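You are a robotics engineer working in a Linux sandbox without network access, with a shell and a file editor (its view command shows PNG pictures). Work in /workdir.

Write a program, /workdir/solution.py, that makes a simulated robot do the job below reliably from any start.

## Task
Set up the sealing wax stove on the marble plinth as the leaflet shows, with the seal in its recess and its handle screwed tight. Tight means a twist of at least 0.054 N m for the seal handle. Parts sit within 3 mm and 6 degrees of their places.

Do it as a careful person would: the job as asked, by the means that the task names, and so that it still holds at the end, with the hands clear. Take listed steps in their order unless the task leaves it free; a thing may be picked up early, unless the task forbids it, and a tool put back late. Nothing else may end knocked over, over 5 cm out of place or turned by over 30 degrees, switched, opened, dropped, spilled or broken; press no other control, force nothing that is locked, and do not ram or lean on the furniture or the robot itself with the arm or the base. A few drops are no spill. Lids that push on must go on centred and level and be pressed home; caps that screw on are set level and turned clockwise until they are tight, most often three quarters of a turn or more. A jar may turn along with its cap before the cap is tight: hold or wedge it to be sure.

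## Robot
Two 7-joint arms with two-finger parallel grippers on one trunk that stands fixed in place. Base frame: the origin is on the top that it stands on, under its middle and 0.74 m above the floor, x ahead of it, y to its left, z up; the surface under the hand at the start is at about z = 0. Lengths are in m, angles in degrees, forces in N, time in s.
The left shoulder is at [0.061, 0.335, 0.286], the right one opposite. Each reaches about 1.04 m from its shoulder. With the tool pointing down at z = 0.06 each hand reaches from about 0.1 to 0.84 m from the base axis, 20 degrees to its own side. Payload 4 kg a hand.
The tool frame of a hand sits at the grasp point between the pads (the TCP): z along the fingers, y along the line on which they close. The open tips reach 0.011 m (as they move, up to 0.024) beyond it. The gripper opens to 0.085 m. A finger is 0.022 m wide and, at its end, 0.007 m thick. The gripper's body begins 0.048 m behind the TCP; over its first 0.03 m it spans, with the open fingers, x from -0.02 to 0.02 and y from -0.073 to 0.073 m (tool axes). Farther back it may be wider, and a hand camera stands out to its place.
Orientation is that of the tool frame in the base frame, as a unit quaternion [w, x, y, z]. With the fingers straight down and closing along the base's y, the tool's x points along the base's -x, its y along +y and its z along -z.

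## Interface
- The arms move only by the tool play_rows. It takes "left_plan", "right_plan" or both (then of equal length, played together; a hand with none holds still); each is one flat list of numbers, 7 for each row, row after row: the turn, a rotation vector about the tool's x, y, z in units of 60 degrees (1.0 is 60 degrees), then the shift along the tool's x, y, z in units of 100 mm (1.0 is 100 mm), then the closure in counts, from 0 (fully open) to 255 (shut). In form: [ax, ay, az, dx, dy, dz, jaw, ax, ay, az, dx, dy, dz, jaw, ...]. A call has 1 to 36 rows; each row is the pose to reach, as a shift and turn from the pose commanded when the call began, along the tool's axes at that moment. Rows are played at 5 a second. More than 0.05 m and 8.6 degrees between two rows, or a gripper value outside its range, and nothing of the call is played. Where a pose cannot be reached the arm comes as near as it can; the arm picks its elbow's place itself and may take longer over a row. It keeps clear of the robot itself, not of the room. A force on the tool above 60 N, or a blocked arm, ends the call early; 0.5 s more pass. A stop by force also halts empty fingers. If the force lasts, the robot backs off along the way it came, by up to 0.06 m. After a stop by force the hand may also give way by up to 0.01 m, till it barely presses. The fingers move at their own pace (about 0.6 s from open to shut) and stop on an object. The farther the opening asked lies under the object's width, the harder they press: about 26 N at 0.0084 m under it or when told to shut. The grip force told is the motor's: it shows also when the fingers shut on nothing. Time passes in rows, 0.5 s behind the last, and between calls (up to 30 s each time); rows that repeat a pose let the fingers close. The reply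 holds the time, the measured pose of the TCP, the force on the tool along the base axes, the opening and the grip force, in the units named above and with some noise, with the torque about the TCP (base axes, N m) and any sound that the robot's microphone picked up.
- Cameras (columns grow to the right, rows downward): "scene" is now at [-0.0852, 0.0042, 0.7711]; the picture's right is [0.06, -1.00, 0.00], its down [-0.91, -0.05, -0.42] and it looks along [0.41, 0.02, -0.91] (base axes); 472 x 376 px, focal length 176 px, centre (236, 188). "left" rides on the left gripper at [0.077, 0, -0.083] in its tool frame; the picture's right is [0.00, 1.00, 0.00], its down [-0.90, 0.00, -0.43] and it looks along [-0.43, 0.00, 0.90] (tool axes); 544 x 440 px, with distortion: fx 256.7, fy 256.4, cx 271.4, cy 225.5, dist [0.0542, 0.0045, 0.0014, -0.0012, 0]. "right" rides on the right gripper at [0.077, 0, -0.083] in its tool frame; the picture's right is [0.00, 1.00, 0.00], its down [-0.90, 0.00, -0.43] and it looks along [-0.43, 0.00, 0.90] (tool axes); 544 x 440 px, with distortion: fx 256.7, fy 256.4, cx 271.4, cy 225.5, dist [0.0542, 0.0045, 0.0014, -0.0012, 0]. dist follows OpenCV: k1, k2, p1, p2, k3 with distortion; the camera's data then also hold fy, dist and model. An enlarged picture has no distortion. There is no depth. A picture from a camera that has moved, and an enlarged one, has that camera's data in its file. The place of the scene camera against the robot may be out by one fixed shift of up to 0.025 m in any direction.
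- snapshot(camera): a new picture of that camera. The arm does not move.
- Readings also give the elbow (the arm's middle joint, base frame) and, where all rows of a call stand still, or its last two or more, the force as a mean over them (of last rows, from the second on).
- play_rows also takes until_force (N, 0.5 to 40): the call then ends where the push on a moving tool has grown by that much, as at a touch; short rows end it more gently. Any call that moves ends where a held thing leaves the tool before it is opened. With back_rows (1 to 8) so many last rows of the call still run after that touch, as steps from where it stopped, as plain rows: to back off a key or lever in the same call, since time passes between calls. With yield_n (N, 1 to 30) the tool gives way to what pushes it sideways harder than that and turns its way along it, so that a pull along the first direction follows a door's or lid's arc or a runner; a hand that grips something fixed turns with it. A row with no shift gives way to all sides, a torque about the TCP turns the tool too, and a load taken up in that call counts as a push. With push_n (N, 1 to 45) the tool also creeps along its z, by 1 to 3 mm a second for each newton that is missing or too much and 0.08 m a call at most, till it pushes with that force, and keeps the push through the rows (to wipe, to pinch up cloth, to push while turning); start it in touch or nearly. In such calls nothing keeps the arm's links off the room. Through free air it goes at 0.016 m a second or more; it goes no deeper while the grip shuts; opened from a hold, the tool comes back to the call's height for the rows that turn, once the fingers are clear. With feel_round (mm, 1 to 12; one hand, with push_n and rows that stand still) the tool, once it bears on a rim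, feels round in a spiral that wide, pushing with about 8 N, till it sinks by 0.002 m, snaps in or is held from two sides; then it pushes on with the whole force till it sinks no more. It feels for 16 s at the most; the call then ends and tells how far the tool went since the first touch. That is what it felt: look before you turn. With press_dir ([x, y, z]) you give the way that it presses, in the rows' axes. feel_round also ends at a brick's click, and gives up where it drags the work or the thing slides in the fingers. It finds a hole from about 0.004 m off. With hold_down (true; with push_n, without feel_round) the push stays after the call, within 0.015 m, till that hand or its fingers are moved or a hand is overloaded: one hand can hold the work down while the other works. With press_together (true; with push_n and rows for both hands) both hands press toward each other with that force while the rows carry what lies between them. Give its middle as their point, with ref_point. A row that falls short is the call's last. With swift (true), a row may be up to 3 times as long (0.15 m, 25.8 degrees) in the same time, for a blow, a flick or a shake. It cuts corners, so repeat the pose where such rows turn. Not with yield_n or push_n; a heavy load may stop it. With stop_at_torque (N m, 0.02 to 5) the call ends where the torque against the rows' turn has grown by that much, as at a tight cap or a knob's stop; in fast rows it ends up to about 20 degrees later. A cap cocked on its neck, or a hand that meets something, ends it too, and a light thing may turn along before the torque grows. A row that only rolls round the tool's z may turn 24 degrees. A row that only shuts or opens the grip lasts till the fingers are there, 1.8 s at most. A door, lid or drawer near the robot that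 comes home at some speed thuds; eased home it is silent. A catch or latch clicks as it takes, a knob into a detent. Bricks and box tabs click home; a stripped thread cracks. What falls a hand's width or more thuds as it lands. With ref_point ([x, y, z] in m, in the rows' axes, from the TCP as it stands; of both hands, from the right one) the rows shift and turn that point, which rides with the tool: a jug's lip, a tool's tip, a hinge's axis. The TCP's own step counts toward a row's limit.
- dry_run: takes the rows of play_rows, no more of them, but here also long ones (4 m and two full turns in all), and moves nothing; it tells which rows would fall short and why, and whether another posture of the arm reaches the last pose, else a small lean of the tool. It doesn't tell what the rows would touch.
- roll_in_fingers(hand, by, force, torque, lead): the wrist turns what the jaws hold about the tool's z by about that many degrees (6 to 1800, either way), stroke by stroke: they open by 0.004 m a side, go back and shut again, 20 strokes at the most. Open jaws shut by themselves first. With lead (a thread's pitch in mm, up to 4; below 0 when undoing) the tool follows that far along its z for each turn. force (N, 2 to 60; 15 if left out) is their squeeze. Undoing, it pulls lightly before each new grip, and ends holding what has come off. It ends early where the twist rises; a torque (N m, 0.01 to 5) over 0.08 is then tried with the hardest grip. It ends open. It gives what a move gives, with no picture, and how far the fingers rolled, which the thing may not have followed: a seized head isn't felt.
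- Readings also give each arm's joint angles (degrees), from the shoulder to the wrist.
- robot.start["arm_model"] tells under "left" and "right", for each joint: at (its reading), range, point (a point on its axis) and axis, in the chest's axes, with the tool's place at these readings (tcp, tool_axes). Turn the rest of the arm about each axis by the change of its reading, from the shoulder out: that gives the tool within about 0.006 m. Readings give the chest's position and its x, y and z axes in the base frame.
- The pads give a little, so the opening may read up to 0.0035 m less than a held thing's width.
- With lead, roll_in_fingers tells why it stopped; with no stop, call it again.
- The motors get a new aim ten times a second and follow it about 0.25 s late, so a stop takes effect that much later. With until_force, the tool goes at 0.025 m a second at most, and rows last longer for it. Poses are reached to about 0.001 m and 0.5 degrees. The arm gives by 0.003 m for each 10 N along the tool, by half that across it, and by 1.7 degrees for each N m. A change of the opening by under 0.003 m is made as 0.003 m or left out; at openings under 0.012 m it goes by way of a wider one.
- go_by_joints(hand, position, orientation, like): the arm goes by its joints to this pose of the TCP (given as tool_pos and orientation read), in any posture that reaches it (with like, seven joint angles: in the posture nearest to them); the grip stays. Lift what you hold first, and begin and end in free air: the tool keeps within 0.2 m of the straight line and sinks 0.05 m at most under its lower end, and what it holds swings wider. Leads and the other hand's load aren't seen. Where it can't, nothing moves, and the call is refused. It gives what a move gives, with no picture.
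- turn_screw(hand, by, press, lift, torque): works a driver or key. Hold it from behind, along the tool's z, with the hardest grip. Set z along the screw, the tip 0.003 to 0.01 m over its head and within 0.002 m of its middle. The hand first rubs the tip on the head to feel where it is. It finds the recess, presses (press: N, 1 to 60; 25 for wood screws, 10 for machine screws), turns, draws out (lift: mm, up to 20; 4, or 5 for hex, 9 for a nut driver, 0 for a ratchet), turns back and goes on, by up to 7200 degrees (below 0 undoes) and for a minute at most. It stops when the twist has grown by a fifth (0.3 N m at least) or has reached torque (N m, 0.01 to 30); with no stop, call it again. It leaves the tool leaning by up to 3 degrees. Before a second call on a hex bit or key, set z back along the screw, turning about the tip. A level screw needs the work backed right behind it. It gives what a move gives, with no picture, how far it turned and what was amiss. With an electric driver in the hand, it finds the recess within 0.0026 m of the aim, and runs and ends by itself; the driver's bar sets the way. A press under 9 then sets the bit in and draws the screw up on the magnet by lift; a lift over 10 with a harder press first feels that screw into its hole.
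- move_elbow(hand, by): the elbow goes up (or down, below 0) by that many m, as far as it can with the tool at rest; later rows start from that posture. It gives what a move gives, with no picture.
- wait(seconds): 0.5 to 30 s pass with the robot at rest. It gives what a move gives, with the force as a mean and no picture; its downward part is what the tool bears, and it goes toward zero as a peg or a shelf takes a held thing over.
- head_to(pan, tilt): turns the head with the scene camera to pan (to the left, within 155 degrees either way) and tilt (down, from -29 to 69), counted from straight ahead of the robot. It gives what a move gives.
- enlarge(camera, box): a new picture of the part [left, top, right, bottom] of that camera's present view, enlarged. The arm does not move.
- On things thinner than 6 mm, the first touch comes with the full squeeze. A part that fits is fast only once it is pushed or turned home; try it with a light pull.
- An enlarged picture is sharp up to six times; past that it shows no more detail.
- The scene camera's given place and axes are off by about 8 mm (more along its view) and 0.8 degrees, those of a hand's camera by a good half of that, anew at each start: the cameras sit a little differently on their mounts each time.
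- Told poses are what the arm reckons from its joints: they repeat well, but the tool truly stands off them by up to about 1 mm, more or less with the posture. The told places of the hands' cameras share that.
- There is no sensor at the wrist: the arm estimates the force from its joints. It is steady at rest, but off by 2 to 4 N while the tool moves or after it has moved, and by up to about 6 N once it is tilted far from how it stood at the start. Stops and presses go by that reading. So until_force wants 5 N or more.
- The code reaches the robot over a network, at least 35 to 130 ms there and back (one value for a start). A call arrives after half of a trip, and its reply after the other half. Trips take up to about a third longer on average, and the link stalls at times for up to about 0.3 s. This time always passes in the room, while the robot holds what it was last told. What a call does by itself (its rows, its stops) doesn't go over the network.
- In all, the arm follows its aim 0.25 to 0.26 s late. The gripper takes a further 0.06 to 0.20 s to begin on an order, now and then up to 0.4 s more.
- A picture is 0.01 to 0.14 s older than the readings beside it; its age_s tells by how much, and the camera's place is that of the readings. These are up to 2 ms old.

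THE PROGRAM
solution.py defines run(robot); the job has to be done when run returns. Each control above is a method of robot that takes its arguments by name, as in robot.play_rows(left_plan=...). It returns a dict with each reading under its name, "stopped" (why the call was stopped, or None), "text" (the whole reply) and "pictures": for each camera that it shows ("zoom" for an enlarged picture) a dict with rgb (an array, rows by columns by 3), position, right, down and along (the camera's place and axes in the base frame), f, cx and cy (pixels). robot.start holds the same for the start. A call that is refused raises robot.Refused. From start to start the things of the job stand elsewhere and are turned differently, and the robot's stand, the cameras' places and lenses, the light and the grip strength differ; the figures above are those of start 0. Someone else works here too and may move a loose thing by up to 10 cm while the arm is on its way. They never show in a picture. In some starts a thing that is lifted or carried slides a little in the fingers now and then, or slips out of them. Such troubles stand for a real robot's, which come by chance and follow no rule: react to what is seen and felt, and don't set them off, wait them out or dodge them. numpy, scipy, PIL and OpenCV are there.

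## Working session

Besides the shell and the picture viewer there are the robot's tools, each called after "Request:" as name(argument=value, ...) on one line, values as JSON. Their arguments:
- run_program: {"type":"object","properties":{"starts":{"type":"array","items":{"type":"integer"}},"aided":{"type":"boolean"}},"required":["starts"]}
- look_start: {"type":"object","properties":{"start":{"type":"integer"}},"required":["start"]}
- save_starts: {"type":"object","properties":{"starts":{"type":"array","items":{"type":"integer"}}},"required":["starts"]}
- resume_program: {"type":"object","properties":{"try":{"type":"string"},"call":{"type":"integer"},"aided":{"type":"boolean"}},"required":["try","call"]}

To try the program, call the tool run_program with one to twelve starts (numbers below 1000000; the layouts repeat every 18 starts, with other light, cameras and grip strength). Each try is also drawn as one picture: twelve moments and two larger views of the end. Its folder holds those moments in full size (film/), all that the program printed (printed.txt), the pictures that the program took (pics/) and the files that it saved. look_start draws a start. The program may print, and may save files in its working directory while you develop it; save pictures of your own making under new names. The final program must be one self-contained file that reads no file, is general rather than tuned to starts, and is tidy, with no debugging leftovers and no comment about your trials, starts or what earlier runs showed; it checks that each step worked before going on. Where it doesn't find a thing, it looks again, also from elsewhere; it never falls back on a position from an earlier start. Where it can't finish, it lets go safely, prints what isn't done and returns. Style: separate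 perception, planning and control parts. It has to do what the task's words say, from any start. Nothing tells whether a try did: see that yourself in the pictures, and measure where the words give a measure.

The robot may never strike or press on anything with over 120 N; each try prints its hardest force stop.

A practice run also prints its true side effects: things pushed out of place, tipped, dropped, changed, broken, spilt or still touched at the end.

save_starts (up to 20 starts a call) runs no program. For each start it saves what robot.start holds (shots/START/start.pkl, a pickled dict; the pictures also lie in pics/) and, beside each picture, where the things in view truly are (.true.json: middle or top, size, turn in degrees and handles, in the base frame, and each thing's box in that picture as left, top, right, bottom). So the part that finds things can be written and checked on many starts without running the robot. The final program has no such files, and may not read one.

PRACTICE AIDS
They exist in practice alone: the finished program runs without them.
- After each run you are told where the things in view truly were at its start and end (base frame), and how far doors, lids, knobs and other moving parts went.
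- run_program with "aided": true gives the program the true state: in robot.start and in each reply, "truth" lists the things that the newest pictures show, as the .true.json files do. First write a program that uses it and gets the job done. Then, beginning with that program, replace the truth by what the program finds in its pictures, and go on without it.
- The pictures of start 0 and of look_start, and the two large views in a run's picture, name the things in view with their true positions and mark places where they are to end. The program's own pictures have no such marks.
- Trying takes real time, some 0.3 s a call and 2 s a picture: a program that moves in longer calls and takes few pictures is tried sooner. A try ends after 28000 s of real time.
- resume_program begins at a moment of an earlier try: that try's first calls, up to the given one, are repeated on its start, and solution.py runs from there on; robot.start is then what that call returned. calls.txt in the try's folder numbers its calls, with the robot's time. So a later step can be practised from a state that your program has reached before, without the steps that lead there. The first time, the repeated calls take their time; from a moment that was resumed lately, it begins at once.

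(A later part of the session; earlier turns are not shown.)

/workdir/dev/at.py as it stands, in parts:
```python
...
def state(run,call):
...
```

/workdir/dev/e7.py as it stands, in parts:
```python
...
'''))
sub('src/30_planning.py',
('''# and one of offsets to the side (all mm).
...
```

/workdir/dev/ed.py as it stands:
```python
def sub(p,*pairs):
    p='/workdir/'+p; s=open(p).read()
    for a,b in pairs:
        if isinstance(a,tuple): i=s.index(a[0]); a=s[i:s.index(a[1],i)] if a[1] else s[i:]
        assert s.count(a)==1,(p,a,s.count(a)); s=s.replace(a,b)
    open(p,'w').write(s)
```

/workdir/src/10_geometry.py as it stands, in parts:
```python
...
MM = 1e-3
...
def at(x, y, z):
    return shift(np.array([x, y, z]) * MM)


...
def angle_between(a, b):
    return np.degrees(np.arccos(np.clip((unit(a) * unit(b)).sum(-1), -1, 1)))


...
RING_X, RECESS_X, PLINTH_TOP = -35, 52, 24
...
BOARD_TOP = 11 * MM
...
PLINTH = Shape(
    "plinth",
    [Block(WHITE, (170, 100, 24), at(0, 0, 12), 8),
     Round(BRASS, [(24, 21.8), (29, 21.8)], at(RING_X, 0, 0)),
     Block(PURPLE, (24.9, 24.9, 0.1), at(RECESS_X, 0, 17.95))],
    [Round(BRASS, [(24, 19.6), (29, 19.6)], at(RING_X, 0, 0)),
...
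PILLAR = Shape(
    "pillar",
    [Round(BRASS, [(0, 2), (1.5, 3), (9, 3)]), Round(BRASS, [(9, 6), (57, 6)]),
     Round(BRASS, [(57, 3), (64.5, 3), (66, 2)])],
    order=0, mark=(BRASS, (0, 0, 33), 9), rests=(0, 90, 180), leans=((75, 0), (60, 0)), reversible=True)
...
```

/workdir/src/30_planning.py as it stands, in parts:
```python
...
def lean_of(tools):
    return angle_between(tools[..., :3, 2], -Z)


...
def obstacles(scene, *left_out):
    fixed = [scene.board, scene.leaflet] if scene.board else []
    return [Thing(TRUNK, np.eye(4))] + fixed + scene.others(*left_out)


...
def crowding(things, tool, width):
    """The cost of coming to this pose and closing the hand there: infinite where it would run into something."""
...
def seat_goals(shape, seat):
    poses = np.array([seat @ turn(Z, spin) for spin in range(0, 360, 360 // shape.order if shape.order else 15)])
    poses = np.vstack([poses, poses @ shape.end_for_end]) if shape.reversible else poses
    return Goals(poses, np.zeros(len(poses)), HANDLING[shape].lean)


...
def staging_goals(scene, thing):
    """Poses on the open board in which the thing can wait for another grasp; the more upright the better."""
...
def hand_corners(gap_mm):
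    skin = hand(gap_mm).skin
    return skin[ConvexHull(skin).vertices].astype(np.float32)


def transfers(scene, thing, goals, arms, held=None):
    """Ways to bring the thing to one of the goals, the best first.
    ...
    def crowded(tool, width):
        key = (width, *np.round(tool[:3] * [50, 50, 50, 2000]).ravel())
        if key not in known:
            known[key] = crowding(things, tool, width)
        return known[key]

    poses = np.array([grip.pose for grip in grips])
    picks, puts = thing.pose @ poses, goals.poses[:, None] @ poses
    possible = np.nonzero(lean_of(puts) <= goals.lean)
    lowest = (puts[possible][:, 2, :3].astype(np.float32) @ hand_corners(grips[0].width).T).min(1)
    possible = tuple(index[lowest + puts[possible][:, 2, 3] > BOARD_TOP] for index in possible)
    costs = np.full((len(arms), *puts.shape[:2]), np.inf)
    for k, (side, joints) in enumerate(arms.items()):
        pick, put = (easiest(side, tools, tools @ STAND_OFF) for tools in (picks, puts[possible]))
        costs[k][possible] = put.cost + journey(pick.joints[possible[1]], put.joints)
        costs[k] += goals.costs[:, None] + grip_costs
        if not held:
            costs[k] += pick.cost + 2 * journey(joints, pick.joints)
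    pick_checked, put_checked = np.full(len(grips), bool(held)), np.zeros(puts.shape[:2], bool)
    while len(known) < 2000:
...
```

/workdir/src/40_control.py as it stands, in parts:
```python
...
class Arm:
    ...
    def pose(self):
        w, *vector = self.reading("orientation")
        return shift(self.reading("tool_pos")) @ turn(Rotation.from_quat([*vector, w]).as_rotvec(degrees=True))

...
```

```bash
cd /workdir/dev && cat build.py hooks.py at.py t8.py tr.sh par.sh env.py; ls; ls ../runs 2>/dev/null | tail -5; ls ..
```

```text
import sys,glob
mode=sys.argv[1] if len(sys.argv)>1 else 'dev'
s=''.join(open(f).read() for f in sorted(glob.glob('/workdir/src/*.py')))
if mode!='final': s+=open('/workdir/dev/hooks.py').read().replace('__SHORT_ROLL__',str(mode=='short')).replace('__ONLY__',repr(sys.argv[2:]))
open('/workdir/solution.py','w').write(s); compile(s,'solution.py','exec'); print(mode,len(s.splitlines()),'lines')


# ---------------------------------------------------------------- development hooks
import pickle as _pickle, time as _time, traceback as _tb
_LOG, _TRACE, _ST = [], [], dict(depth=0, t=0.0, truth=[], fits=[], pics=0)
_NAMES = {'plinth': 'marble plinth', 'pillar': 'brass pillar', 'plate': 'stove plate', 'spoon': 'melting spoon', 'seal head': 'square seal head'}
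_SHORT_ROLL = __SHORT_ROLL__
_ONLY = __ONLY__
_DROPS = {w.split('=')[0]: int(w.split('=')[1]) for w in _ONLY if '=' in w}; _ONLY = [w for w in _ONLY if '=' not in w]
def _say(text):
    _TRACE.append(f"{_ST['t']:6.1f} c{len(_LOG):<3d} p{_ST['pics']:<3d}" + ' ' * _ST['depth'] + text)
def _r(v, n=1): return str([round(float(x), n) for x in np.ravel(v)]).replace(' ', '')
class _Recorder:
    def __init__(s, robot): s._r, s.start, s.Refused = robot, robot.start, robot.Refused
    def __getattr__(s, name):
        def call(**kw):
            if name == 'roll_in_fingers' and _SHORT_ROLL: kw['by'] = 100
            try: r = getattr(s._r, name)(**kw)
            except s.Refused as e:
                _LOG.append((name, kw, str(e))); _say(f'REFUSED {name} {e}'); raise
            k = dict(r)
            if k.get('pictures'): k['pictures'] = {n: {a: b for a, b in p.items() if a != 'rgb'} for n, p in k['pictures'].items()}
            _ST['pics'] += name == 'enlarge'
            _LOG.append((name, kw, k)); _ST['t'] = r.get('time_s', _ST['t']); _ST['truth'] = r.get('truth', _ST['truth'])
            if name == 'dry_run' and 'every row is in reach' not in r: _say('DRY ' + r['text'][:230].replace('\n', ' '))
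            if r.get('stopped') and 'changed by as much' not in r['stopped']: _say(f"STOP {name} {r['stopped'][:150]}")
            for key in r:
                if 'sound' in key or 'heard' in key: _say(f'SOUND {key} {r[key]}')
            if name == 'roll_in_fingers': _say(f"rolled {r.get('fingers rolled')} strokes {r.get('strokes')}")
            if name == 'go_by_joints':
                off = np.array(r[kw['hand'] + '_joint angles']) - kw['like']
                if abs(off).max() > 4: _say(f'POSTURE off {_r(off, 0)}')
            return r
        return call
def _truth(thing):
    c = [t for t in _ST['truth'] if t['name'] == _NAMES.get(thing.shape.name, thing.shape.name)]
    if not c: return ''
    t = min(c, key=lambda t: length(np.array(t['centre']) - thing.middle))
    return f" err{_r((thing.middle - t['centre']) / MM)} tilt {angle_between(thing.pose[:3, 2], Z):.0f}/{t['tilt']}"
def _delta(shape, a, b):
    return f"d{_r((carry(b, shape.middle) - carry(a, shape.middle)) / MM)} r{_r(rotation_vector(b @ inverse(a)))}"
def _name(a): return a.shape.name if isinstance(a, Thing) else a.side if isinstance(a, Arm) else None
def _wrap(cls, name, after=None, before=None, enter=False):
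    f = getattr(cls, name)
    def g(self, *a, **k):
        head = name + '(' + ','.join(filter(None, map(_name, a))) + ')'
        pre = before(self, *a, **k) if before else None
        if enter: _say(head)
        _ST['depth'] += enter; t0 = _time.process_time()
        try: r = f(self, *a, **k)
        except Trouble as e:
            if not getattr(e, 'told', 0): _say(f'{head} TROUBLE {e}'); e.told = 1
            raise
        finally: _ST['depth'] -= enter
        if after: _say(f'{head} {after(self, r, pre, *a, **k)}' + (f' cpu{_time.process_time() - t0:.1f}' if _time.process_time() - t0 > 1.5 else ''))
        return r
    setattr(cls, name, g)
_fit, _calibrate = fit, calibrate
def fit(*a, **k):
    r = _fit(*a, **k); _ST['fits'] = _ST['fits'][-3:] + [r]; return r
def calibrate(*a):
    r = _calibrate(*a); d = inverse(CAMERA_MOUNT) @ r[0]; _say(f'calibrate {_r(d[:3, 3] / MM)} {_r(rotation_vector(d), 2)} {r[1]:.2f}'); return r
def _pd(side, T):
    return f"{_r(T[:3, 3] / MM, 0)} lean{lean_of(T):.0f}"
_wrap(Scene, 'find_board', lambda s, r, p, *a: f'{r:.2f} {_r(s.board.pose[:3, 3] / MM)}')
_wrap(Watcher, 'accept', lambda s, r, p, th, found, views: f"{'ok' if r else 'NO'} s{_r(found.support, 2)} " + (_delta(th.shape, p, found.pose) if p is not None else _r(carry(found.pose, th.shape.middle) / MM)) + _truth(Thing(th.shape, found.pose)),
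      lambda s, th, *a: th.pose.copy() if th in s.scene.things else None)
_wrap(Watcher, 'sight_load', lambda s, r, p, arm, *a, **k: f"s{_r([f.support[0] for f in _ST['fits'][-2:]], 2)} {_delta(arm.load.shape, p, arm.load.pose)} loose {_delta(arm.load.shape, p, _ST['fits'][-1].pose)} gap{arm.gap / MM:.1f}" + _truth(arm.load), lambda s, arm, *a, **k: arm.load.pose.copy())
_wrap(Watcher, 'is_seated', lambda s, r, p, part: f"{'ok' if r else 'NO'} s{_r(_ST['fits'][-1].support, 2)} {_delta(part.shape, s.plinth.pose @ p, _ST['fits'][-1].pose)}" + _truth(part), lambda s, part: s.seated[part])
_wrap(Watcher, 'handle_height', lambda s, r, p, part: f"{r / MM:.1f} s{_r(_ST['fits'][-1].support, 2)}" + _truth(part))
_wrap(Arms, 'travel', lambda s, r, p, arm, target, *a, **k: f"{'ok' if r else 'NO'} {_pd(arm.side, target)} j{_r(arm.joints, 0)}")
_wrap(Arm, 'creep', lambda s, r, p, via, target, *a: f"{'ok' if r else 'NO'} left{_r((s.pose - target)[:3, 3] / MM)}")
_wrap(Arm, 'feel_way_in', lambda s, r, p: f"went{_r((s.pose - p)[:3, 3] / MM)}", lambda s: s.pose)
for _n in ('search', 'identify', 'locate'): _wrap(Watcher, _n, enter=True)
for _n in ('install', 'fetch', 'insert', 'set_down', 'screw_in', 'withdraw'): _wrap(Builder, _n, enter=True)
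if _DROPS:  # stress test: let the load fall somewhere on its way
    _travel, _left = Arms.travel, {}
    def _dropping(s, arm, target, opening=None, then=()):
        part = arm.load
        if part and then and _left.setdefault(part, _DROPS.get(part.shape.name.split()[-1], 0)) > 0:
            router = s.router(arm, 0)
            way = next(filter(None, (router.route(arm.joints, e, 0) for e in end_postures(arm.chain, arm.side, arm.joints, target, then))), None)
            if way:
                _left[part] -= 1; way = np.array([arm.joints] + way); rng = np.random.default_rng(int(_ST['t'] * 100))
                run = np.r_[0, np.cumsum(length(np.diff(way, axis=0)))]; cut = min(run[-1], rng.uniform(0.1, 1.15) * run[-1])
                for q in way[1:][run[1:] < cut]: arm.move_joints(q)
                arm.move_joints(np.array([np.interp(cut, run, c) for c in way.T]))
                _say(f'DROP {part.shape.name} at {_r(part.middle / MM, 0)} bottom {part.bottom / MM:.0f}')
                arm.opening = min(85, arm.grip.width + 22); arm.call('play_rows', **arm.rows([arm.pose] * 4))
                arm.call('play_rows', **arm.rows(line(arm.pose, raised(arm.pose, 0.03)))); arm.set_jaws(0)
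        return _travel(s, arm, target, opening, then)
    Arms.travel = _dropping
if _SHORT_ROLL:
    Builder.is_done = lambda s, part: s.watcher.is_seated(part)
if _ONLY:
    def _build(s):
        s.watcher.survey(list(s.steps))
        for part, place in s.steps.items():
            if part.shape.name.split()[-1] in _ONLY: s.install(part, place)
    Builder.build = _build
_run = run
def run(robot):
    start = {k: v for k, v in robot.start.items() if k != 'pictures'}
    try: _run(_Recorder(robot))
    except Exception: _say(_tb.format_exc()); print(_tb.format_exc()[-600:])
    finally:
        _say(f'END cpu {_time.process_time():.0f}')
        if type(robot).__name__ != 'Replay':
            _pickle.dump((start, _LOG), open('log.pkl', 'wb')); open('trace.txt', 'w').write('\n'.join(_TRACE) + '\n')
"""state(run, call): the run's own program replayed up to that call; gives (module, builder). Cached states hold plain data."""
import replay,pickle,os,sys
from env import *
from rec import shots
SH={v.name:v for v in vars(S).values() if isinstance(v,Shape)}
def state(run,call):
    f=f'/tmp/state_{run}_{call}.pkl'
    if not os.path.exists(f):
        keep=sys.modules['sol']; m=replay.module(run); B=[]; init=m.Builder.__init__
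        m.Builder.__init__=lambda s,r:(init(s,r),B.append(s))[0]
        replay.play(m,run,call); b=B[0]; sys.modules['sol']=keep
        T=b.scene.things+[t for t in [b.plinth,*b.steps] if t not in b.scene.things]
        pickle.dump(dict(board=b.scene.board.pose,leaflet=getattr(b.scene,'leaflet',None) and (b.scene.leaflet.shape.solids[0].half,b.scene.leaflet.shape.solids[0].frame),things=[(t.shape.name,t.pose,t in b.scene.things,t in b.seated) for t in T],
            arms={a.side:dict(q=a.joints,mount=a.camera.mount,blue=a.camera.blue,load=T.index(a.load) if a.load else None,grip=a.grip and tuple(a.grip)) for a in b.arms}),open(f,'wb'))
    d=pickle.load(open(f,'rb')); sc=Scene(); sc.board=Thing(BOARD,d['board']); h,fr=d.get('leaflet') or (np.array([20,215,150])*MM,at(158,0,0)@turn(Y,27)@at(20,0,150)); sc.leaflet=Thing(Shape('leaflet',[Block(WHITE,h*2/MM,fr)]),shift(d['board'][:3,3]))
    T=[Thing(SH[n],p) for n,p,k,s in d['things']]; sc.things=[t for t,r in zip(T,d['things']) if r[2]]
    P=shots(run)
    class L:
        def __getitem__(s,k): p=P[k]; a=d['arms'][p['side']]; return View(p['pic'],Camera(a['mount'],a['blue']),p['tool'],p['gap'])
    return sc,T,d['arms'],L(),P
from env import *
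SH={v.name:v for v in vars(S).values() if isinstance(v,Shape)}
START,_=pickle.load(open('/workdir/runs/015_start31/log.pkl','rb'))
CH={s:Chain(START['arm_model'][s],START['chest position']) for s in SHOULDERS}
LY={int(r.split('start')[1]):pickle.load(open(r+'/log.pkl','rb'))['truth']['wax stove leaflet']['centre'][1]/MM for r in glob.glob('/workdir/runs/012_start*')}
def load_scene(s):
    b,th=pickle.load(open(f'/workdir/dev/scene{s}.pkl','rb')); sc=Scene(); sc.board=Thing(BOARD,b); sc.leaflet=Thing(Shape('leaflet',[Block(WHITE,(40,436,300),at(20,0,150))]),shift(b[:3,3])@LEAFLET_FACE@at(0,LY[s]-b[1,3]/MM,0)); [sc.record(Thing(SH[n],p),p,[]) for n,p in th]; return sc
def seats(P):
    return [(TEA_LIGHT,P@at(RING_X,0,24))]+[(PILLAR,P@at(RING_X+x,y,15)) for x,y in CORNERS]+[(PLATE,P@at(RING_X,0,72)),(SPOON,P@at(RING_X,0,80)),(HEAD,P@at(RECESS_X,0,18)),(HANDLE,P@at(RECESS_X,0,41))]
def iq(q): return None if q is None else str(np.round(q).astype(int).tolist()).replace(' ','')
def go(sc,Q,side,T,gap,th=None,grip=None,then=()):
    o='left' if side=='right' else 'right'; ch=CH[side]
    things=obstacles(sc,th)+[Thing(hand(40),CH[o].stance(Q[o]).tool)]+list(CH[o].links(Q[o]))
    load=carry(inverse(grip.pose),th.shape.skin[::3]) if th else None
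    t0=time.time(); R=Router(ch,things,gap,load); way=next(filter(None,(R.route(Q[side],e,0) for e in end_postures(ch,side,Q[side],T,then))),None); cpu=time.time()-t0
    if way is None: return 'NOWAY',0
    t=sum(0.7+abs(b-a).max()/19.5 for a,b in zip([Q[side]]+way,way))
    TT=R.tools(np.vstack([np.linspace(a,b,2+int(abs(b-a).max()/2)) for a,b in zip([Q[side]]+way,way)])); Q[side]=way[-1]
    b=np.array([carry(t,load)[:,2].min() for t in TT])/MM if th else None
    return f"{len(way)}h{t:.0f}s g{R.gaps(TT).min()/MM:.0f}"+(f" b{b.mean():.0f}/{b.max():.0f}" if th else '')+(f' cpu{cpu:.1f}' if cpu>1 else ''),t
if __name__=='__main__':
  for s in [int(a) for a in sys.argv[1:]]:
    sc=load_scene(s); P=[t for t in sc.things if t.shape is PLINTH][0].pose; done=[]; total=0; sides=''
    Q={side:CH[side].solve(T:=vantage(TABLE_HALVES[side],0.43,lean=7),easiest(side,T).joints) for side in SHOULDERS}
    print(s)
    for shape,seat in seats(P):
        th=[t for t in sc.things if t.shape is shape and t not in done][0]; done.append(th)
        for k in range(4):
            t0=time.time(); tr=next(transfers(sc,th,seat_goals(shape,seat),Q),None); kind='seat'
            if tr is None: tr=next(transfers(sc,th,staging_goals(sc,th),Q),None); kind='stage'
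            if tr is None: print('   ',shape.name,'NO PLAN',time.time()-t0); break
            pick,put=th.pose@tr.grip.pose,tr.goal@tr.grip.pose; t1=time.time(); side=tr.side; o='left' if side=='right' else 'right'; sides+=side[0]
            O=obstacles(sc,th); c=[crowding(O,T,tr.grip.width) for T in (pick,put)]; R=[]
            pk=parking(o,Q[o])
            if apart(CH[o].stance(Q[o]).tool,pk)[0]>0.03: R.append(go(sc,Q,o,pk,40))
            R.append(go(sc,Q,side,pick@STAND_OFF,tr.grip.width+9,then=[pick]))
            q1=CH[side].solve(pick,Q[side]); Q[side]=CH[side].solve(raised(pick,HANDLING[shape].depth*MM+HOVER),Q[side])
            R.append(go(sc,Q,side,raised(put,HOVER+HANDLING[shape].depth*MM*(kind=='seat')),tr.grip.width,th,tr.grip,then=[put]))
            q2=CH[side].solve(put,Q[side]); Q[side]=CH[side].solve(put@STAND_OFF,Q[side]); total+=sum(r[1] for r in R)
            odd=kind!='seat' or max(c)>0.9 or max(easiest(side,T).cost for T in (pick,put))>0.9 or any('NOWAY' in r[0] or 'cpu' in r[0] or r[1]>11 for r in R) or t1-t0>1.5
            if odd or len(sys.argv)<3: print(f"   {shape.name[-6:]:6} {kind} t{angle_between(th.pose[:3,2],Z):.0f}>{angle_between(tr.goal[:3,2],Z):.0f} {side[0]} w{tr.grip.width} l{lean_of(pick):.0f} l{lean_of(put):.0f} c{np.array(c).round(1)} {[r[0] for r in R]} {t1-t0:.1f}s")
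            th.pose=tr.goal
            if kind=='seat': break
            ax,ti=aligning(th.pose[:3,2],Z)
            if ti<40: th.pose=turn_about(th.middle,ax,ti)@th.pose; th.pose=raised(th.pose,BOARD_TOP-th.bottom)
    print('   total',round(total),sides)
# dev/tr.sh RUN [from_time [to_time]]: compact trace
awk -v a=${2:-0} -v b=${3:-9999} '$1>=a && $1<=b' /workdir/runs/$1/trace.txt | grep -v "calibrate\|  *fetch([a-z ]*)$\|locate([a-z, ]*)$\|insert([a-z]*)$\|identify([a-z ]*)$" | sed -E 's/\.0([],])/\1/g; s/-0([],])/0\1/g; s/ +/ /g; s/ q\[.*//; s/ loose d/ L/; s/seal //g' | cut -c1-${W:-190}
# dev/par.sh script args...: splits the args over two processes
export OMP_NUM_THREADS=1 OPENBLAS_NUM_THREADS=1
s=$1; shift; a=(); b=(); i=0; for x in "$@"; do if ((i++ % 2)); then b+=($x); else a+=($x); fi; done
(python /workdir/dev/$s ${a[@]} > /tmp/a.txt 2>&1 & python /workdir/dev/$s ${b[@]} > /tmp/b.txt 2>&1; wait); cat /tmp/a.txt /tmp/b.txt
import sys,pickle,cv2,numpy as np,glob,time
sys.path.insert(0,'/workdir/dev')
from show import *
def load(*names):
    g={'__name__':'sol'}
    import types
    m=types.ModuleType('sol'); sys.modules['sol']=m
    for f in sorted(glob.glob('/workdir/src/*.py')):
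        if not names or any(n in f for n in names): exec(compile(open(f).read(),f,'exec'),m.__dict__)
    return m
S=load()
globals().update({k:v for k,v in S.__dict__.items() if not k.startswith('__')})
def toolpose(st,side):
    q=st[side+'_orientation']; T=shift(st[side+'_tool_pos']); T[:3,:3]=Rotation.from_quat([*q[1:],q[0]]).as_matrix(); return T
def toldcam(p):
    T=shift(p['position']); T[:3,:3]=np.array([p['right'],p['down'],p['along']]).T; return T
def draw(view,items,zoom=1,others=()):
    im=np.clip(view.rgb[...,::-1],0,255).astype(np.uint8); im=cv2.resize(im,None,fx=zoom,fy=zoom,interpolation=cv2.INTER_CUBIC)
    for shape,pose in items:
        e=view.edges(shape,pose,others)
        for u,o in zip(e.pixels,e.outline): cv2.circle(im,tuple(np.round(((u+0.5)*zoom-0.5)*16).astype(int).tolist()),18,(0,255,0) if o else (0,0,255),-1,cv2.LINE_AA,4)
    return im
np.set_printoptions(precision=2,suppress=True,linewidth=200)
STARTS=[0,1,2,3,5,6,7,10,11,12,13,14]
def data(s): return pickle.load(open(f'/workdir/runs/012_start{s}/log.pkl','rb'))

def setup(s):
    d=data(s); V={}
    for side in ('left','right'):
        E=[e for e in d['log'] if e['side']==side]
        cam=Camera(CAMERA_MOUNT,board_blue(E[0]['pic']['rgb']))
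        cam.mount,q=calibrate(E[1]['pic'],cam,E[1]['st'][side+'_finger_gap'])
        for e in E: V.setdefault(e['name'],[]).append(View(e['pic'],cam,toolpose(e['st'],side),e['st'][side+'_finger_gap']))
    return d,V
a.py
at.py
build.py
c1.py
cal11.npy
calls.py
d1.py
d2.py
d3.py
d4.py
d5.py
e1.py
e2.py
e3.py
e4.py
e5.py
e6.py
e7.py
ed.py
env.py
exp10.py
exp12.py
exp8.py
g1.png
g2.png
hooks.py
kin0.py
lib0.py
m1.py
m2.py
m3.py
m4.py
m5.py
m6.py
par.sh
rec.py
replay.py
scene0.pkl
scene1.pkl
scene10.pkl
scene11.pkl
scene12.pkl
scene13.pkl
scene14.pkl
scene2.pkl
scene3.pkl
scene5.pkl
scene6.pkl
scene7.pkl
sh2.py
sheet.py
show.py
t1.py
t2.py
t3.py
t4.py
t5.py
t6.py
t7.py
t8.py
t9.py
tr.sh
u1.py
u2.py
u3.py
u4.py
u5.py
u6.py
u7.py
v.png
v0.png
v1.png
v2.png
017_start7
018_start0
018_start13
018_start3
018_start5
dev
pics
runs
shots
solution.py
src
start0
```

```bash
cd /workdir/dev && cat ed.py && python - <<'E'
from ed import sub
sub('src/30_planning.py',
("""    possible = np.nonzero(lean_of(puts) <= goals.lean)
    lowest = (puts[possible][:, 2, :3].astype(np.float32) @ hand_corners(grips[0].width).T).min(1)
    possible = tuple(index[lowest + puts[possible][:, 2, 3] > BOARD_TOP] for index in possible)
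""","""    possible, widths = lean_of(puts) <= goals.lean, np.array([grip.width for grip in grips])
    for width in set(widths.tolist()):
        tools = puts[chosen := possible & (widths == width)]
        lowest = (tools[:, 2, :3].astype(np.float32) @ hand_corners(width).T).min(1) + tools[:, 2, 3]
        possible[chosen] = lowest > BOARD_TOP
    possible = np.nonzero(possible)
"""))
E
time bash par.sh t8.py 0 1 2 3 5 6 7 10 11 12 13 14
```

```text
def sub(p,*pairs):
    p='/workdir/'+p; s=open(p).read()
    for a,b in pairs:
        if isinstance(a,tuple): i=s.index(a[0]); a=s[i:s.index(a[1],i)] if a[1] else s[i:]
        assert s.count(a)==1,(p,a,s.count(a)); s=s.replace(a,b)
    open(p,'w').write(s)
0
   pillar seat t0>0 r w12 l10 l10 c[0. 0.] ['1h2s g20', '4h4s g8 b41/54'] 3.0s
   pillar seat t0>0 l w12 l20 l20 c[0. 0.] ['2h6s g20', '1h3s g20', '6h8s g8 b46/67'] 2.8s
   pillar seat t0>0 l w12 l10 l10 c[0. 0.] ['1h3s g20', '5h5s g8 b47/67'] 2.8s
   pillar seat t0>0 l w12 l10 l10 c[0. 0.] ['1h3s g20', '2h3s g7 b44/54'] 2.7s
   spoon  seat t4>0 r w12 l20 l19 c[0.1 0. ] ['2h6s g20', '1h5s g20', '7h11s g9 b50/108'] 0.0s
   handle stage t84>0 r w29 l30 l54 c[0.1 0. ] ['1h4s g20', '1h5s g20', '2h8s g9 b22/26'] 1.7s
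   total 121 rrllllrlrr
2
   pillar seat t0>0 r w12 l0 l0 c[0. 0.] ['1h3s g20', '4h5s g8 b41/55'] 2.8s
   pillar seat t0>0 r w12 l10 l10 c[0. 0.] ['1h2s g20', '6h7s g7 b44/59'] 2.6s
   pillar seat t0>0 r w12 l0 l0 c[0. 0.] ['1h3s g20', '5h6s g8 b51/83'] 2.7s
   pillar seat t0>0 r w12 l10 l10 c[0. 0.] ['1h3s g20', '4h5s g8 b41/55'] 2.7s
   spoon  seat t9>0 r w12 l4 l8 c[0.2 0. ] ['1h4s g20', '5h9s g10 b55/107 cpu1.1'] 0.1s
   l head seat t0>0 r w24 l10 l10 c[0.  1.1] ['1h2s g20', '2h3s g10 b42/47'] 0.6s
   handle stage t83>0 r w29 l40 l43 c[0.1 0. ] ['1h3s g20', '4h10s g10 b35/47'] 1.6s
   total 96 rrrrrrrrrr
5
    light seat t0>0 l w38 l0 l0 c[0.  0.2] ['1h4s g20', '1h3s g20', '2h3s g10 b47/52'] 1.5s
   pillar seat t0>0 l w12 l10 l10 c[0. 0.] ['1h3s g20', '4h6s g7 b41/54'] 2.6s
   pillar seat t0>0 l w12 l10 l10 c[0. 0.] ['1h4s g20', '9h10s g8 b52/99'] 2.7s
   pillar seat t0>0 l w12 l10 l10 c[0. 0.] ['1h3s g20', '5h6s g8 b47/67'] 2.7s
   pillar seat t0>0 l w12 l10 l10 c[0. 0.] ['1h3s g20', '4h5s g8 b41/54'] 2.7s
   l head seat t0>0 l w24 l10 l10 c[0.3 1.1] ['1h4s g20', '2h10s g20', '5h7s g10 b38/50'] 0.3s
   handle stage t84>84 l w29 l20 l20 c[0. 0.] ['1h1s g20', '3h5s g10 b22/25'] 1.5s
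   handle stage t84>0 r w29 l40 l44 c[0.1 0. ] ['2h7s g20', '3h8s g20', '4h9s g8 b24/28'] 1.4s
   total 141 llllllrllrr
7
    light seat t0>0 r w38 l0 l0 c[0.  0.2] ['1h4s g20', '1h3s g20', '1h2s g9 b41/52'] 1.6s
   pillar seat t0>0 r w12 l0 l0 c[0. 0.] ['1h3s g20', '3h4s g8 b39/55'] 2.8s
   pillar seat t0>0 r w12 l0 l0 c[0. 0.] ['1h3s g20', '6h7s g8 b43/59'] 2.8s
   pillar seat t0>0 r w12 l0 l0 c[0. 0.] ['1h3s g20', '7h8s g8 b60/107'] 2.7s
   pillar seat t0>0 l w12 l10 l10 c[0. 0.] ['2h6s g20', '1h4s g20', '7h8s g7 b58/107'] 2.5s
   spoon  seat t2>0 r w12 l0 l2 c[1. 0.] ['2h7s g20', '1h3s g20', '4h7s g10 b54/106'] 0.1s
   l head stage t34>0 r w24 l28 l48 c[0.  0.2] ['1h4s g20', '5h8s g10 b28/36'] 1.7s
   l head seat t0>0 r w24 l10 l10 c[0.  1.1] ['1h3s g20', '1h3s g8 b39/47'] 0.4s
   handle stage t84>0 l w29 l33 l53 c[0.3 0. ] ['2h6s g20', '2h9s g20', '6h10s g8 b29/38 cpu1.3'] 1.4s
   total 132 rrrrllrrrll
11
   pillar seat t0>0 r w12 l10 l10 c[0. 0.] ['1h2s g20', '3h4s g7 b39/54'] 2.6s
   pillar seat t0>0 l w12 l20 l20 c[0. 0.] ['2h7s g20', '1h3s g20', '2h3s g8 b43/54'] 2.5s
   pillar seat t0>0 l w12 l10 l10 c[0. 0.] ['1h2s g20', '5h5s g8 b43/59'] 2.5s
   pillar seat t0>0 l w12 l10 l10 c[0. 0.] ['1h3s g20', '5h6s g7 b57/91'] 2.5s
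   spoon  seat t10>0 r w12 l10 l19 c[0.1 0. ] ['2h6s g20', '1h4s g20', '5h13s g10 b49/105'] 0.0s
   l head stage t127>90 r w24 l10 l47 c[0.  0.2] ['1h4s g20', '3h6s g10 b27/34'] 1.2s
   l head stage t90>15 r w24 l30 l45 c[0.1 0.1] ['1h4s g19', '4h8s g9 b24/29'] 1.0s
   handle stage t85>0 r w29 l30 l55 c[0.1 0. ] ['1h2s g20', '7h10s g10 b28/40 cpu1.0'] 1.6s
   total 121 rrllllrrrrrr
13
   pillar seat t0>0 r w12 l0 l0 c[0. 0.] ['1h3s g20', '4h5s g8 b41/54'] 2.7s
   pillar seat t0>0 r w12 l10 l10 c[0. 0.] ['1h3s g20', '6h7s g7 b45/67'] 2.6s
   pillar seat t0>0 r w12 l10 l10 c[0. 0.] ['1h3s g20', '5h6s g7 b47/67'] 2.7s
   pillar seat t0>0 l w12 l10 l10 c[0. 0.] ['1h4s g20', '1h3s g20', '3h5s g7 b37/54'] 2.7s
   l head stage t93>30 l w24 l10 l53 c[0.1 0.1] ['1h4s g20', '2h7s g13', '5h8s g8 b15/23'] 1.0s
   handle stage t84>0 r w29 l33 l54 c[0.5 0. ] ['2h7s g20', '2h6s g20', '3h10s g10 b23/25'] 1.9s
   total 135 rrrrllrllrr
1
    light seat t0>0 r w38 l0 l0 c[0.  0.2] ['1h4s g20', '1h4s g20', '3h3s g10 b42/52'] 1.7s
   pillar seat t0>0 r w12 l0 l0 c[0. 0.] ['1h3s g20', '3h4s g8 b44/67'] 2.9s
   pillar seat t0>0 r w12 l10 l10 c[0. 0.] ['1h3s g20', '3h5s g7 b38/55'] 2.7s
   pillar seat t0>0 r w12 l10 l10 c[0. 0.] ['1h3s g20', '5h5s g8 b42/54'] 2.8s
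   pillar seat t0>0 r w12 l10 l10 c[0. 0.] ['1h3s g20', '5h7s g8 b46/83'] 2.7s
   handle stage t84>0 r w29 l33 l54 c[1.4 0. ] ['2h6s g20', '1h3s g20', '3h9s g8 b28/31'] 1.8s
   total 113 rrrrrrrlrl
3
   pillar seat t0>0 l w12 l10 l10 c[0. 0.] ['1h3s g20', '5h7s g7 b42/56'] 2.6s
   pillar seat t0>0 l w12 l10 l10 c[0. 0.] ['1h4s g20', '6h8s g8 b48/91'] 2.6s
   pillar seat t0>0 l w12 l10 l10 c[0. 0.] ['1h3s g20', '5h6s g8 b47/67'] 2.7s
   pillar seat t0>0 l w12 l10 l10 c[0. 0.] ['1h3s g20', '4h5s g8 b41/56'] 2.8s
   handle stage t85>0 r w29 l40 l45 c[0.1 0. ] ['2h7s g20', '1h4s g20', '6h12s g10 b41/73 cpu2.4'] 1.6s
   total 115 llllllrlrr
6
   pillar seat t0>0 l w12 l10 l10 c[0. 0.] ['1h2s g20', '4h5s g8 b46/67'] 2.6s
   pillar seat t0>0 l w12 l10 l10 c[0. 0.] ['1h3s g20', '4h5s g8 b44/54'] 2.7s
   pillar seat t0>0 l w12 l10 l10 c[0. 0.] ['1h2s g20', '4h5s g8 b41/54'] 2.6s
   pillar seat t0>0 l w12 l10 l10 c[0. 0.] ['1h3s g20', '7h8s g8 b53/91'] 2.6s
   l head stage t35>0 r w24 l12 l33 c[0.  0.1] ['2h3s g20', '3h4s g10 b17/23'] 0.7s
   handle stage t85>0 r w29 l40 l45 c[0.3 0. ] ['2h3s g20', '9h14s g7 b32/71 cpu1.1'] 1.8s
   total 111 llllllrrrrr
10
    light seat t0>0 l w38 l0 l0 c[0.  0.2] ['1h4s g20', '1h4s g20', '5h5s g10 b41/52'] 1.7s
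   pillar seat t0>0 l w12 l10 l10 c[0. 0.] ['1h3s g20', '3h5s g8 b43/67'] 2.7s
   pillar seat t0>0 l w12 l10 l10 c[0. 0.] ['1h3s g20', '2h4s g8 b44/55'] 2.7s
   pillar seat t0>0 l w12 l10 l10 c[0. 0.] ['1h2s g20', '4h5s g7 b41/55'] 2.7s
   pillar seat t0>0 l w12 l10 l10 c[0. 0.] ['1h3s g20', '6h7s g8 b56/107'] 2.6s
   l head seat t0>0 l w24 l10 l10 c[0.  1.1] ['2h6s g20', '2h7s g20', '3h4s g10 b39/52'] 0.4s
   handle stage t96>84 l w29 l18 l27 c[0.5 0.3] ['2h3s g20', '7h8s g7 b38/72 cpu1.1'] 1.4s
   handle stage t84>0 r w29 l30 l54 c[0.1 0. ] ['2h6s g20', '2h7s g19', '4h8s g8 b23/28'] 1.5s
   total 128 llllllrllrr
12
    light seat t0>0 l w38 l0 l0 c[0.  0.2] ['1h4s g20', '1h3s g20', '5h7s g10 b39/52'] 1.9s
   pillar seat t0>0 l w12 l10 l10 c[0. 0.] ['1h3s g20', '4h6s g8 b43/67'] 2.8s
   pillar seat t0>0 l w12 l10 l10 c[0. 0.] ['1h4s g20', '4h6s g8 b40/55'] 2.9s
   pillar seat t0>0 l w12 l10 l10 c[0. 0.] ['1h3s g20', '4h5s g7 b41/55'] 2.8s
   pillar seat t0>0 l w12 l10 l10 c[0. 0.] ['1h3s g20', '7h9s g8 b49/91'] 2.7s
   spoon  seat t9>0 r w12 l10 l19 c[0.1 0. ] ['2h7s g20', '1h4s g20', '6h9s g9 b52/105 cpu1.2'] 0.0s
   l head seat t2>0 r w24 l10 l11 c[0.  1.1] ['3h5s g20', '3h5s g9 b31/47'] 0.9s
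   handle stage t83>84 l w19 l20 l19 c[0.1 0.1] ['1h4s g20', '7h11s g20', '5h7s g-3 b51/71'] 2.0s
   handle stage t84>0 l w29 l30 l54 c[0.3 0. ] ['2h5s g20', '5h9s g10 b27/29'] 1.5s
   total 141 llllllrrllr
14
   pillar seat t0>0 r w12 l10 l10 c[0. 0.] ['1h3s g20', '4h6s g8 b47/67'] 2.7s
   pillar seat t0>0 l w12 l20 l20 c[0. 0.] ['2h6s g20', '1h3s g20', '2h4s g7 b46/67'] 2.7s
   pillar seat t0>0 l w12 l10 l10 c[0. 0.] ['1h3s g20', '5h6s g7 b44/55'] 2.8s
   pillar seat t0>0 l w12 l10 l10 c[0. 0.] ['1h3s g20', '2h4s g8 b44/55'] 2.8s
   spoon  stage t18>0 r w12 l10 l28 c[0.1 0. ] ['2h6s g20', '1h4s g20', '7h9s g8 b48/86 cpu1.2'] 0.3s
   handle stage t76>0 r w29 l40 l36 c[0.2 0. ] ['2h6s g20', '1h4s g20', '10h13s g9 b30/65 cpu1.0'] 1.6s
   total 140 rrllllrrlrr
real	2m22.202s
user	4m32.590s
sys	0m4.836s
```

```bash
cd /workdir/dev && cat > w1.py <<'E'
from at import *
import t8
for run,call in (('018_start5',202),('018_start3',162),('018_start13',108)):
    sc,T,arms,V,P=state(run,call)
    Q={s:a['q'] for s,a in arms.items()}
    pl=[t for t in T if t.shape is PLINTH][0]
    for th in [t for t in sc.things if t.shape is PILLAR and abs(t.pose[2,2])<0.9]:
        print(run,th.middle/MM,th.pose[:3,2])
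        for kind,g in (('seat',seat_goals(PILLAR,pl.pose@at(RING_X+21,-21,15))),('stage',staging_goals(sc,th))):
            t0=time.time(); tr=next(transfers(sc,th,g,Q),None)
            if tr is None: print('   ',kind,'none',time.time()-t0); continue
            pick,put=th.pose@tr.grip.pose,tr.goal@tr.grip.pose
            print('   ',kind,tr.side,tr.grip.width,tr.grip.pose[:3,3]/MM,lean_of(pick).round(),lean_of(put).round(),crowding(obstacles(sc,th),pick,tr.grip.width),angle_between(tr.goal[:3,2],Z),time.time()-t0)
E
python w1.py
```

```text
tea light: it has slipped out of the fingers
tea light: it is no longer where it was
tea light: it has slipped out of the fingers
pillar: it has slipped out of the fingers
pillar: it is no longer where it was
pillar: it has slipped out of the fingers
pillar: it is no longer where it was
pillar: it has slipped out of the fingers
pillar: no hand can get at the pillar
replay ended: end
tea light: it has slipped out of the fingers
tea light: it has slipped out of the fingers
pillar: it has slipped out of the fingers
pillar: it has slipped out of the fingers
pillar: it has slipped out of the fingers
pillar: no hand can get at the pillar
replay ended: end
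tea light: it has slipped out of the fingers
tea light: it has slipped out of the fingers
pillar: it has slipped out of the fingers
pillar: it has slipped out of the fingers
pillar: no hand can get at the pillar
replay ended: end
```

```bash
cd /workdir/dev && sed -i 's/for th in \[t for t in sc.things if/for th in [t for t in T if/' w1.py && python w1.py
```

```text
018_start5 [369.62  66.16  18.11] [0.97 0.25 0.07]
    seat none 2.6262049674987793
    stage left 6 [19.89  0.01 81.5 ] 30.0 34.0 0.8584041323499335 89.99999999998745 2.2992746829986572
018_start3 [ 398.81 -164.31   40.85] [-0.82 -0.57 -0.03]
    seat none 4.887979030609131
    stage left 12 [20.49 -0.   -1.61] 30.0 32.0 0.3032588678194724 90.00000000000483 1.8996076583862305
018_start13 [502.77 -61.97   5.78] [ 0.13  0.99 -0.  ]
    seat right 12 [20.84  0.17 67.03] 30.0 60.0 2.662745036623477 0.06805998003552054 3.7027626037597656
    stage right 12 [24.06  0.2  45.  ] 0.0 0.0 1.4511791203509075 90.0 2.029029130935669
```

```bash
cd /workdir && python dev/build.py short plate=2 spoon=2 head=2 handle=2
```

```text
short 2039 lines
```

Request:
run_program(starts=[1,6,12,14], aided=true)

```text
start 1: the program ran to its end; ended at 531 s after 317 calls; force stops 0; side effects: none; picture: runs/019_start1/film.png
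truly, at the start (base frame, m): marble plinth middle [0.355, -0.088, 0.026], turned -19.0 degrees; tea light middle [0.208, 0.042, 0.019], turned 45.0 degrees; brass pillar middle [0.26, 0.235, 0.046], turned -90.0 degrees; brass pillar middle [0.26, 0.175, 0.046], turned -90.0 degrees; brass pillar middle [0.33, 0.235, 0.046], turned -90.0 degrees; brass pillar middle [0.33, 0.175, 0.046], turned -90.0 degrees; stove plate middle [0.36, 0.095, 0.027], turned -90.0 degrees; melting spoon middle [0.394, -0.325, 0.024], turned -31.0 degrees; square seal head middle [0.205, -0.23, 0.025], turned -61.0 degrees; seal handle middle [0.236, -0.321, 0.024], turned 142.0 degrees; wax stove leaflet middle [0.605, -0.097, 0.133], turned -90.0 degrees; blue project board middle [0.34, -0.065, 0.012], turned -90.0 degrees
truly, at the end (base frame, m): marble plinth middle [0.355, -0.088, 0.026], turned -19.0 degrees; tea light middle [0.322, -0.076, 0.043], turned 6.0 degrees; brass pillar middle [0.309, -0.05, 0.059], turned -93.0 degrees; brass pillar middle [0.295, -0.09, 0.059], turned -78.0 degrees; brass pillar middle [0.335, -0.103, 0.059], turned -93.0 degrees; brass pillar middle [0.348, -0.063, 0.059], turned -100.0 degrees; stove plate middle [0.322, -0.077, 0.087], turned -108.0 degrees; melting spoon middle [0.218, -0.198, 0.021], turned -29.0 degrees; square seal head middle [0.205, -0.23, 0.025], turned -61.0 degrees; seal handle middle [0.239, -0.317, 0.024], turned 70.0 degrees; towel middle [0.315, 0.558, 0.008], its own corners [[0.434, 0.708, 0.003], [0.252, 0.722, 0.001], [0.238, 0.407, 0.001], [0.367, 0.402, 0.001]], 44% lying open
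plate: it has slipped out of the fingers
plate: it has slipped out of the fingers
spoon: it has slipped out of the fingers
spoon: it has slipped out of the fingers
Stopped: the spoon isn't to be seen anywhere
Not done: a spoon isn't in its place; a seal head isn't in its place; a seal handle isn't in its place; the seal's handle isn't tight.

start 6: the program ran to its end; ended at 628 s after 330 calls; force stops 0; side effects: none; picture: runs/019_start6/film.png
truly, at the start (base frame, m): marble plinth middle [0.375, -0.087, 0.026], turned 1.0 degrees; tea light middle [0.426, 0.01, 0.019], turned 31.0 degrees; brass pillar middle [0.26, 0.235, 0.046], turned -90.0 degrees; brass pillar middle [0.26, 0.175, 0.046], turned -90.0 degrees; brass pillar middle [0.33, 0.235, 0.046], turned -90.0 degrees; brass pillar middle [0.33, 0.175, 0.046], turned -90.0 degrees; stove plate middle [0.36, 0.095, 0.027], turned -90.0 degrees; melting spoon middle [0.319, -0.385, 0.019], turned 99.0 degrees; square seal head middle [0.188, -0.07, 0.019], turned 111.0 degrees; seal handle middle [0.159, -0.144, 0.013], turned -135.0 degrees; wax stove leaflet middle [0.609, -0.052, 0.133], turned -91.0 degrees; blue project board middle [0.34, -0.065, 0.012], turned -90.0 degrees; towel middle [0.315, 0.558, 0.008], its own corners [[0.434, 0.708, 0.003], [0.252, 0.722, 0.001], [0.238, 0.407, 0.001], [0.367, 0.402, 0.001]], 44% lying open
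truly, at the end (base frame, m): marble plinth middle [0.375, -0.087, 0.026], turned 1.0 degrees; tea light middle [0.341, -0.088, 0.043], turned 4.0 degrees; brass pillar middle [0.319, -0.066, 0.059], turned -149.0 degrees; brass pillar middle [0.362, -0.108, 0.059], turned -74.0 degrees; brass pillar middle [0.361, -0.066, 0.059], turned -74.0 degrees; stove plate middle [0.34, -0.087, 0.087], turned -89.0 degrees; melting spoon middle [0.299, -0.107, 0.082], turned 9.0 degrees; square seal head middle [0.188, -0.07, 0.019], turned 109.0 degrees; seal handle middle [0.159, -0.144, 0.013], turned -135.0 degrees; towel middle [0.315, 0.558, 0.008], its own corners [[0.434, 0.708, 0.003], [0.252, 0.722, 0.001], [0.238, 0.407, 0.001], [0.367, 0.402, 0.001]], 44% lying open
plate: it has slipped out of the fingers
spoon: it has slipped out of the fingers
spoon: it is no longer where it was
spoon: it is no longer where it was
spoon: it is no longer where it was
spoon: it is no longer where it was
spoon: it is no longer where it was
spoon: it is no longer where it was
spoon: it is no longer where it was
spoon: it is no longer where it was
spoon: it is no longer where it was
Stopped: the spoon won't go into its seat
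Not done: a spoon isn't in its place; a seal head isn't in its place; a seal handle isn't in its place; the seal's handle isn't tight.

start 12: the program ran to its end; ended at 754 s after 448 calls; force stops 0; side effects: none; picture: runs/019_start12/film.png
truly, at the start (base frame, m): marble plinth middle [0.327, -0.201, 0.026], turned -19.0 degrees; tea light middle [0.403, 0.172, 0.019], turned -167.0 degrees; brass pillar middle [0.26, 0.235, 0.046], turned -90.0 degrees; brass pillar middle [0.26, 0.175, 0.046], turned -90.0 degrees; brass pillar middle [0.33, 0.235, 0.046], turned -90.0 degrees; brass pillar middle [0.33, 0.175, 0.046], turned -90.0 degrees; stove plate middle [0.36, 0.095, 0.027], turned -90.0 degrees; melting spoon middle [0.283, -0.397, 0.019], turned 41.0 degrees; square seal head middle [0.162, -0.113, 0.014], turned 75.0 degrees; seal handle middle [0.129, -0.331, 0.013], turned -20.0 degrees; wax stove leaflet middle [0.595, -0.065, 0.133], turned -90.0 degrees; blue project board middle [0.34, -0.065, 0.012], turned -90.0 degrees; towel middle [0.315, 0.558, 0.008], its own corners [[0.434, 0.708, 0.003], [0.252, 0.722, 0.001], [0.238, 0.407, 0.001], [0.368, 0.401, 0.001]], 44% lying open
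truly, at the end (base frame, m): marble plinth middle [0.323, -0.201, 0.026], turned -19.0 degrees; tea light middle [0.291, -0.19, 0.043], turned -176.0 degrees; brass pillar middle [0.277, -0.163, 0.059], turned -64.0 degrees; brass pillar middle [0.263, -0.203, 0.059], turned -64.0 degrees; brass pillar middle [0.303, -0.217, 0.059], turned -80.0 degrees; brass pillar middle [0.317, -0.177, 0.059], turned -79.0 degrees; stove plate middle [0.289, -0.19, 0.087], turned -109.0 degrees; melting spoon middle [0.256, -0.179, 0.094], turned -19.0 degrees; square seal head middle [0.372, -0.218, 0.043], turned -20.0 degrees; seal handle middle [0.372, -0.218, 0.089], turned -119.0 degrees; towel middle [0.315, 0.558, 0.008], its own corners [[0.434, 0.708, 0.003], [0.252, 0.722, 0.001], [0.238, 0.407, 0.001], [0.368, 0.401, 0.001]], 44% lying open; blue project board middle [0.34, -0.065, 0.012], turned -90.0 degrees; wax stove leaflet middle [0.595, -0.065, 0.133], turned -90.0 degrees
plate: it has slipped out of the fingers
plate: it has slipped out of the fingers
spoon: it has slipped out of the fingers
spoon: it has slipped out of the fingers
seal head: it has slipped out of the fingers
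seal head: it has slipped out of the fingers
seal handle: it has slipped out of the fingers
seal handle: it has slid in the fingers
seal handle: it has slid in the fingers
seal handle: no hand can get at the seal handle
seal handle: the right arm finds no way to its side
seal handle: the right arm finds no way to its side
seal handle: the right arm finds no way to its side
seal handle: the right arm finds no way to its side
seal handle: the right arm finds no way to its side
seal handle: the right arm finds no way to its side
seal handle: the right arm finds no way to its side
seal handle: the right arm finds no way to its side
seal handle: the right arm finds no way to its side
seal handle: the right arm finds no way to its side
seal handle: the right arm finds no way to its side
seal handle: the right arm finds no way to its side
Stopped: the seal handle won't go into its seat
Not done: a seal handle isn't in its place; the seal's handle isn't tight.

start 14: the program ran to its end; ended at 737 s after 415 calls; force stops 0; side effects: none; picture: runs/019_start14/film.png
truly, at the start (base frame, m): marble plinth middle [0.298, 0.004, 0.026], turned 91.0 degrees; tea light middle [0.213, 0.257, 0.019], turned -114.0 degrees; brass pillar middle [0.26, 0.335, 0.046], turned -90.0 degrees; brass pillar middle [0.26, 0.275, 0.046], turned -90.0 degrees; brass pillar middle [0.33, 0.335, 0.046], turned -90.0 degrees; brass pillar middle [0.33, 0.275, 0.046], turned -90.0 degrees; stove plate middle [0.36, 0.195, 0.027], turned -90.0 degrees; melting spoon middle [0.483, -0.219, 0.015], turned 167.0 degrees; square seal head middle [0.214, -0.275, 0.025], turned 131.0 degrees; seal handle middle [0.173, -0.23, 0.018], turned -121.0 degrees; blue project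 board middle [0.34, 0.035, 0.012], turned -90.0 degrees; wax stove leaflet middle [0.595, 0.047, 0.133], turned -91.0 degrees; towel middle [0.315, 0.658, 0.008], its own corners [[0.434, 0.808, 0.003], [0.252, 0.822, 0.001], [0.238, 0.507, 0.001], [0.367, 0.502, 0.001]], 44% lying open
truly, at the end (base frame, m): marble plinth middle [0.298, 0.004, 0.026], turned 91.0 degrees; brass pillar middle [0.32, -0.009, 0.059], turned -90.0 degrees; brass pillar middle [0.278, -0.01, 0.059], turned -97.0 degrees; stove plate middle [0.299, -0.03, 0.087], turned -89.0 degrees; melting spoon middle [0.299, -0.065, 0.094], turned 91.0 degrees; square seal head middle [0.297, 0.056, 0.043], turned -179.0 degrees; seal handle middle [0.052, 0.077, 0.013], turned -89.0 degrees; towel middle [0.315, 0.658, 0.008], its own corners [[0.434, 0.808, 0.003], [0.252, 0.822, 0.001], [0.238, 0.507, 0.001], [0.367, 0.502, 0.001]], 44% lying open
plate: it has slipped out of the fingers
plate: it has slipped out of the fingers
spoon: it has slipped out of the fingers
spoon: it has slipped out of the fingers
seal head: it has slipped out of the fingers
seal head: it has slipped out of the fingers
seal handle: it has slipped out of the fingers
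seal handle: it has slipped out of the fingers
seal handle: it has slipped out of the fingers
seal handle: it has slipped out of the fingers
seal handle: no hand can get at the seal handle
seal handle: no hand can get at the seal handle
Stopped: no hand can get at the seal handle
Not done: a seal handle isn't in its place; the seal's handle isn't tight.
```

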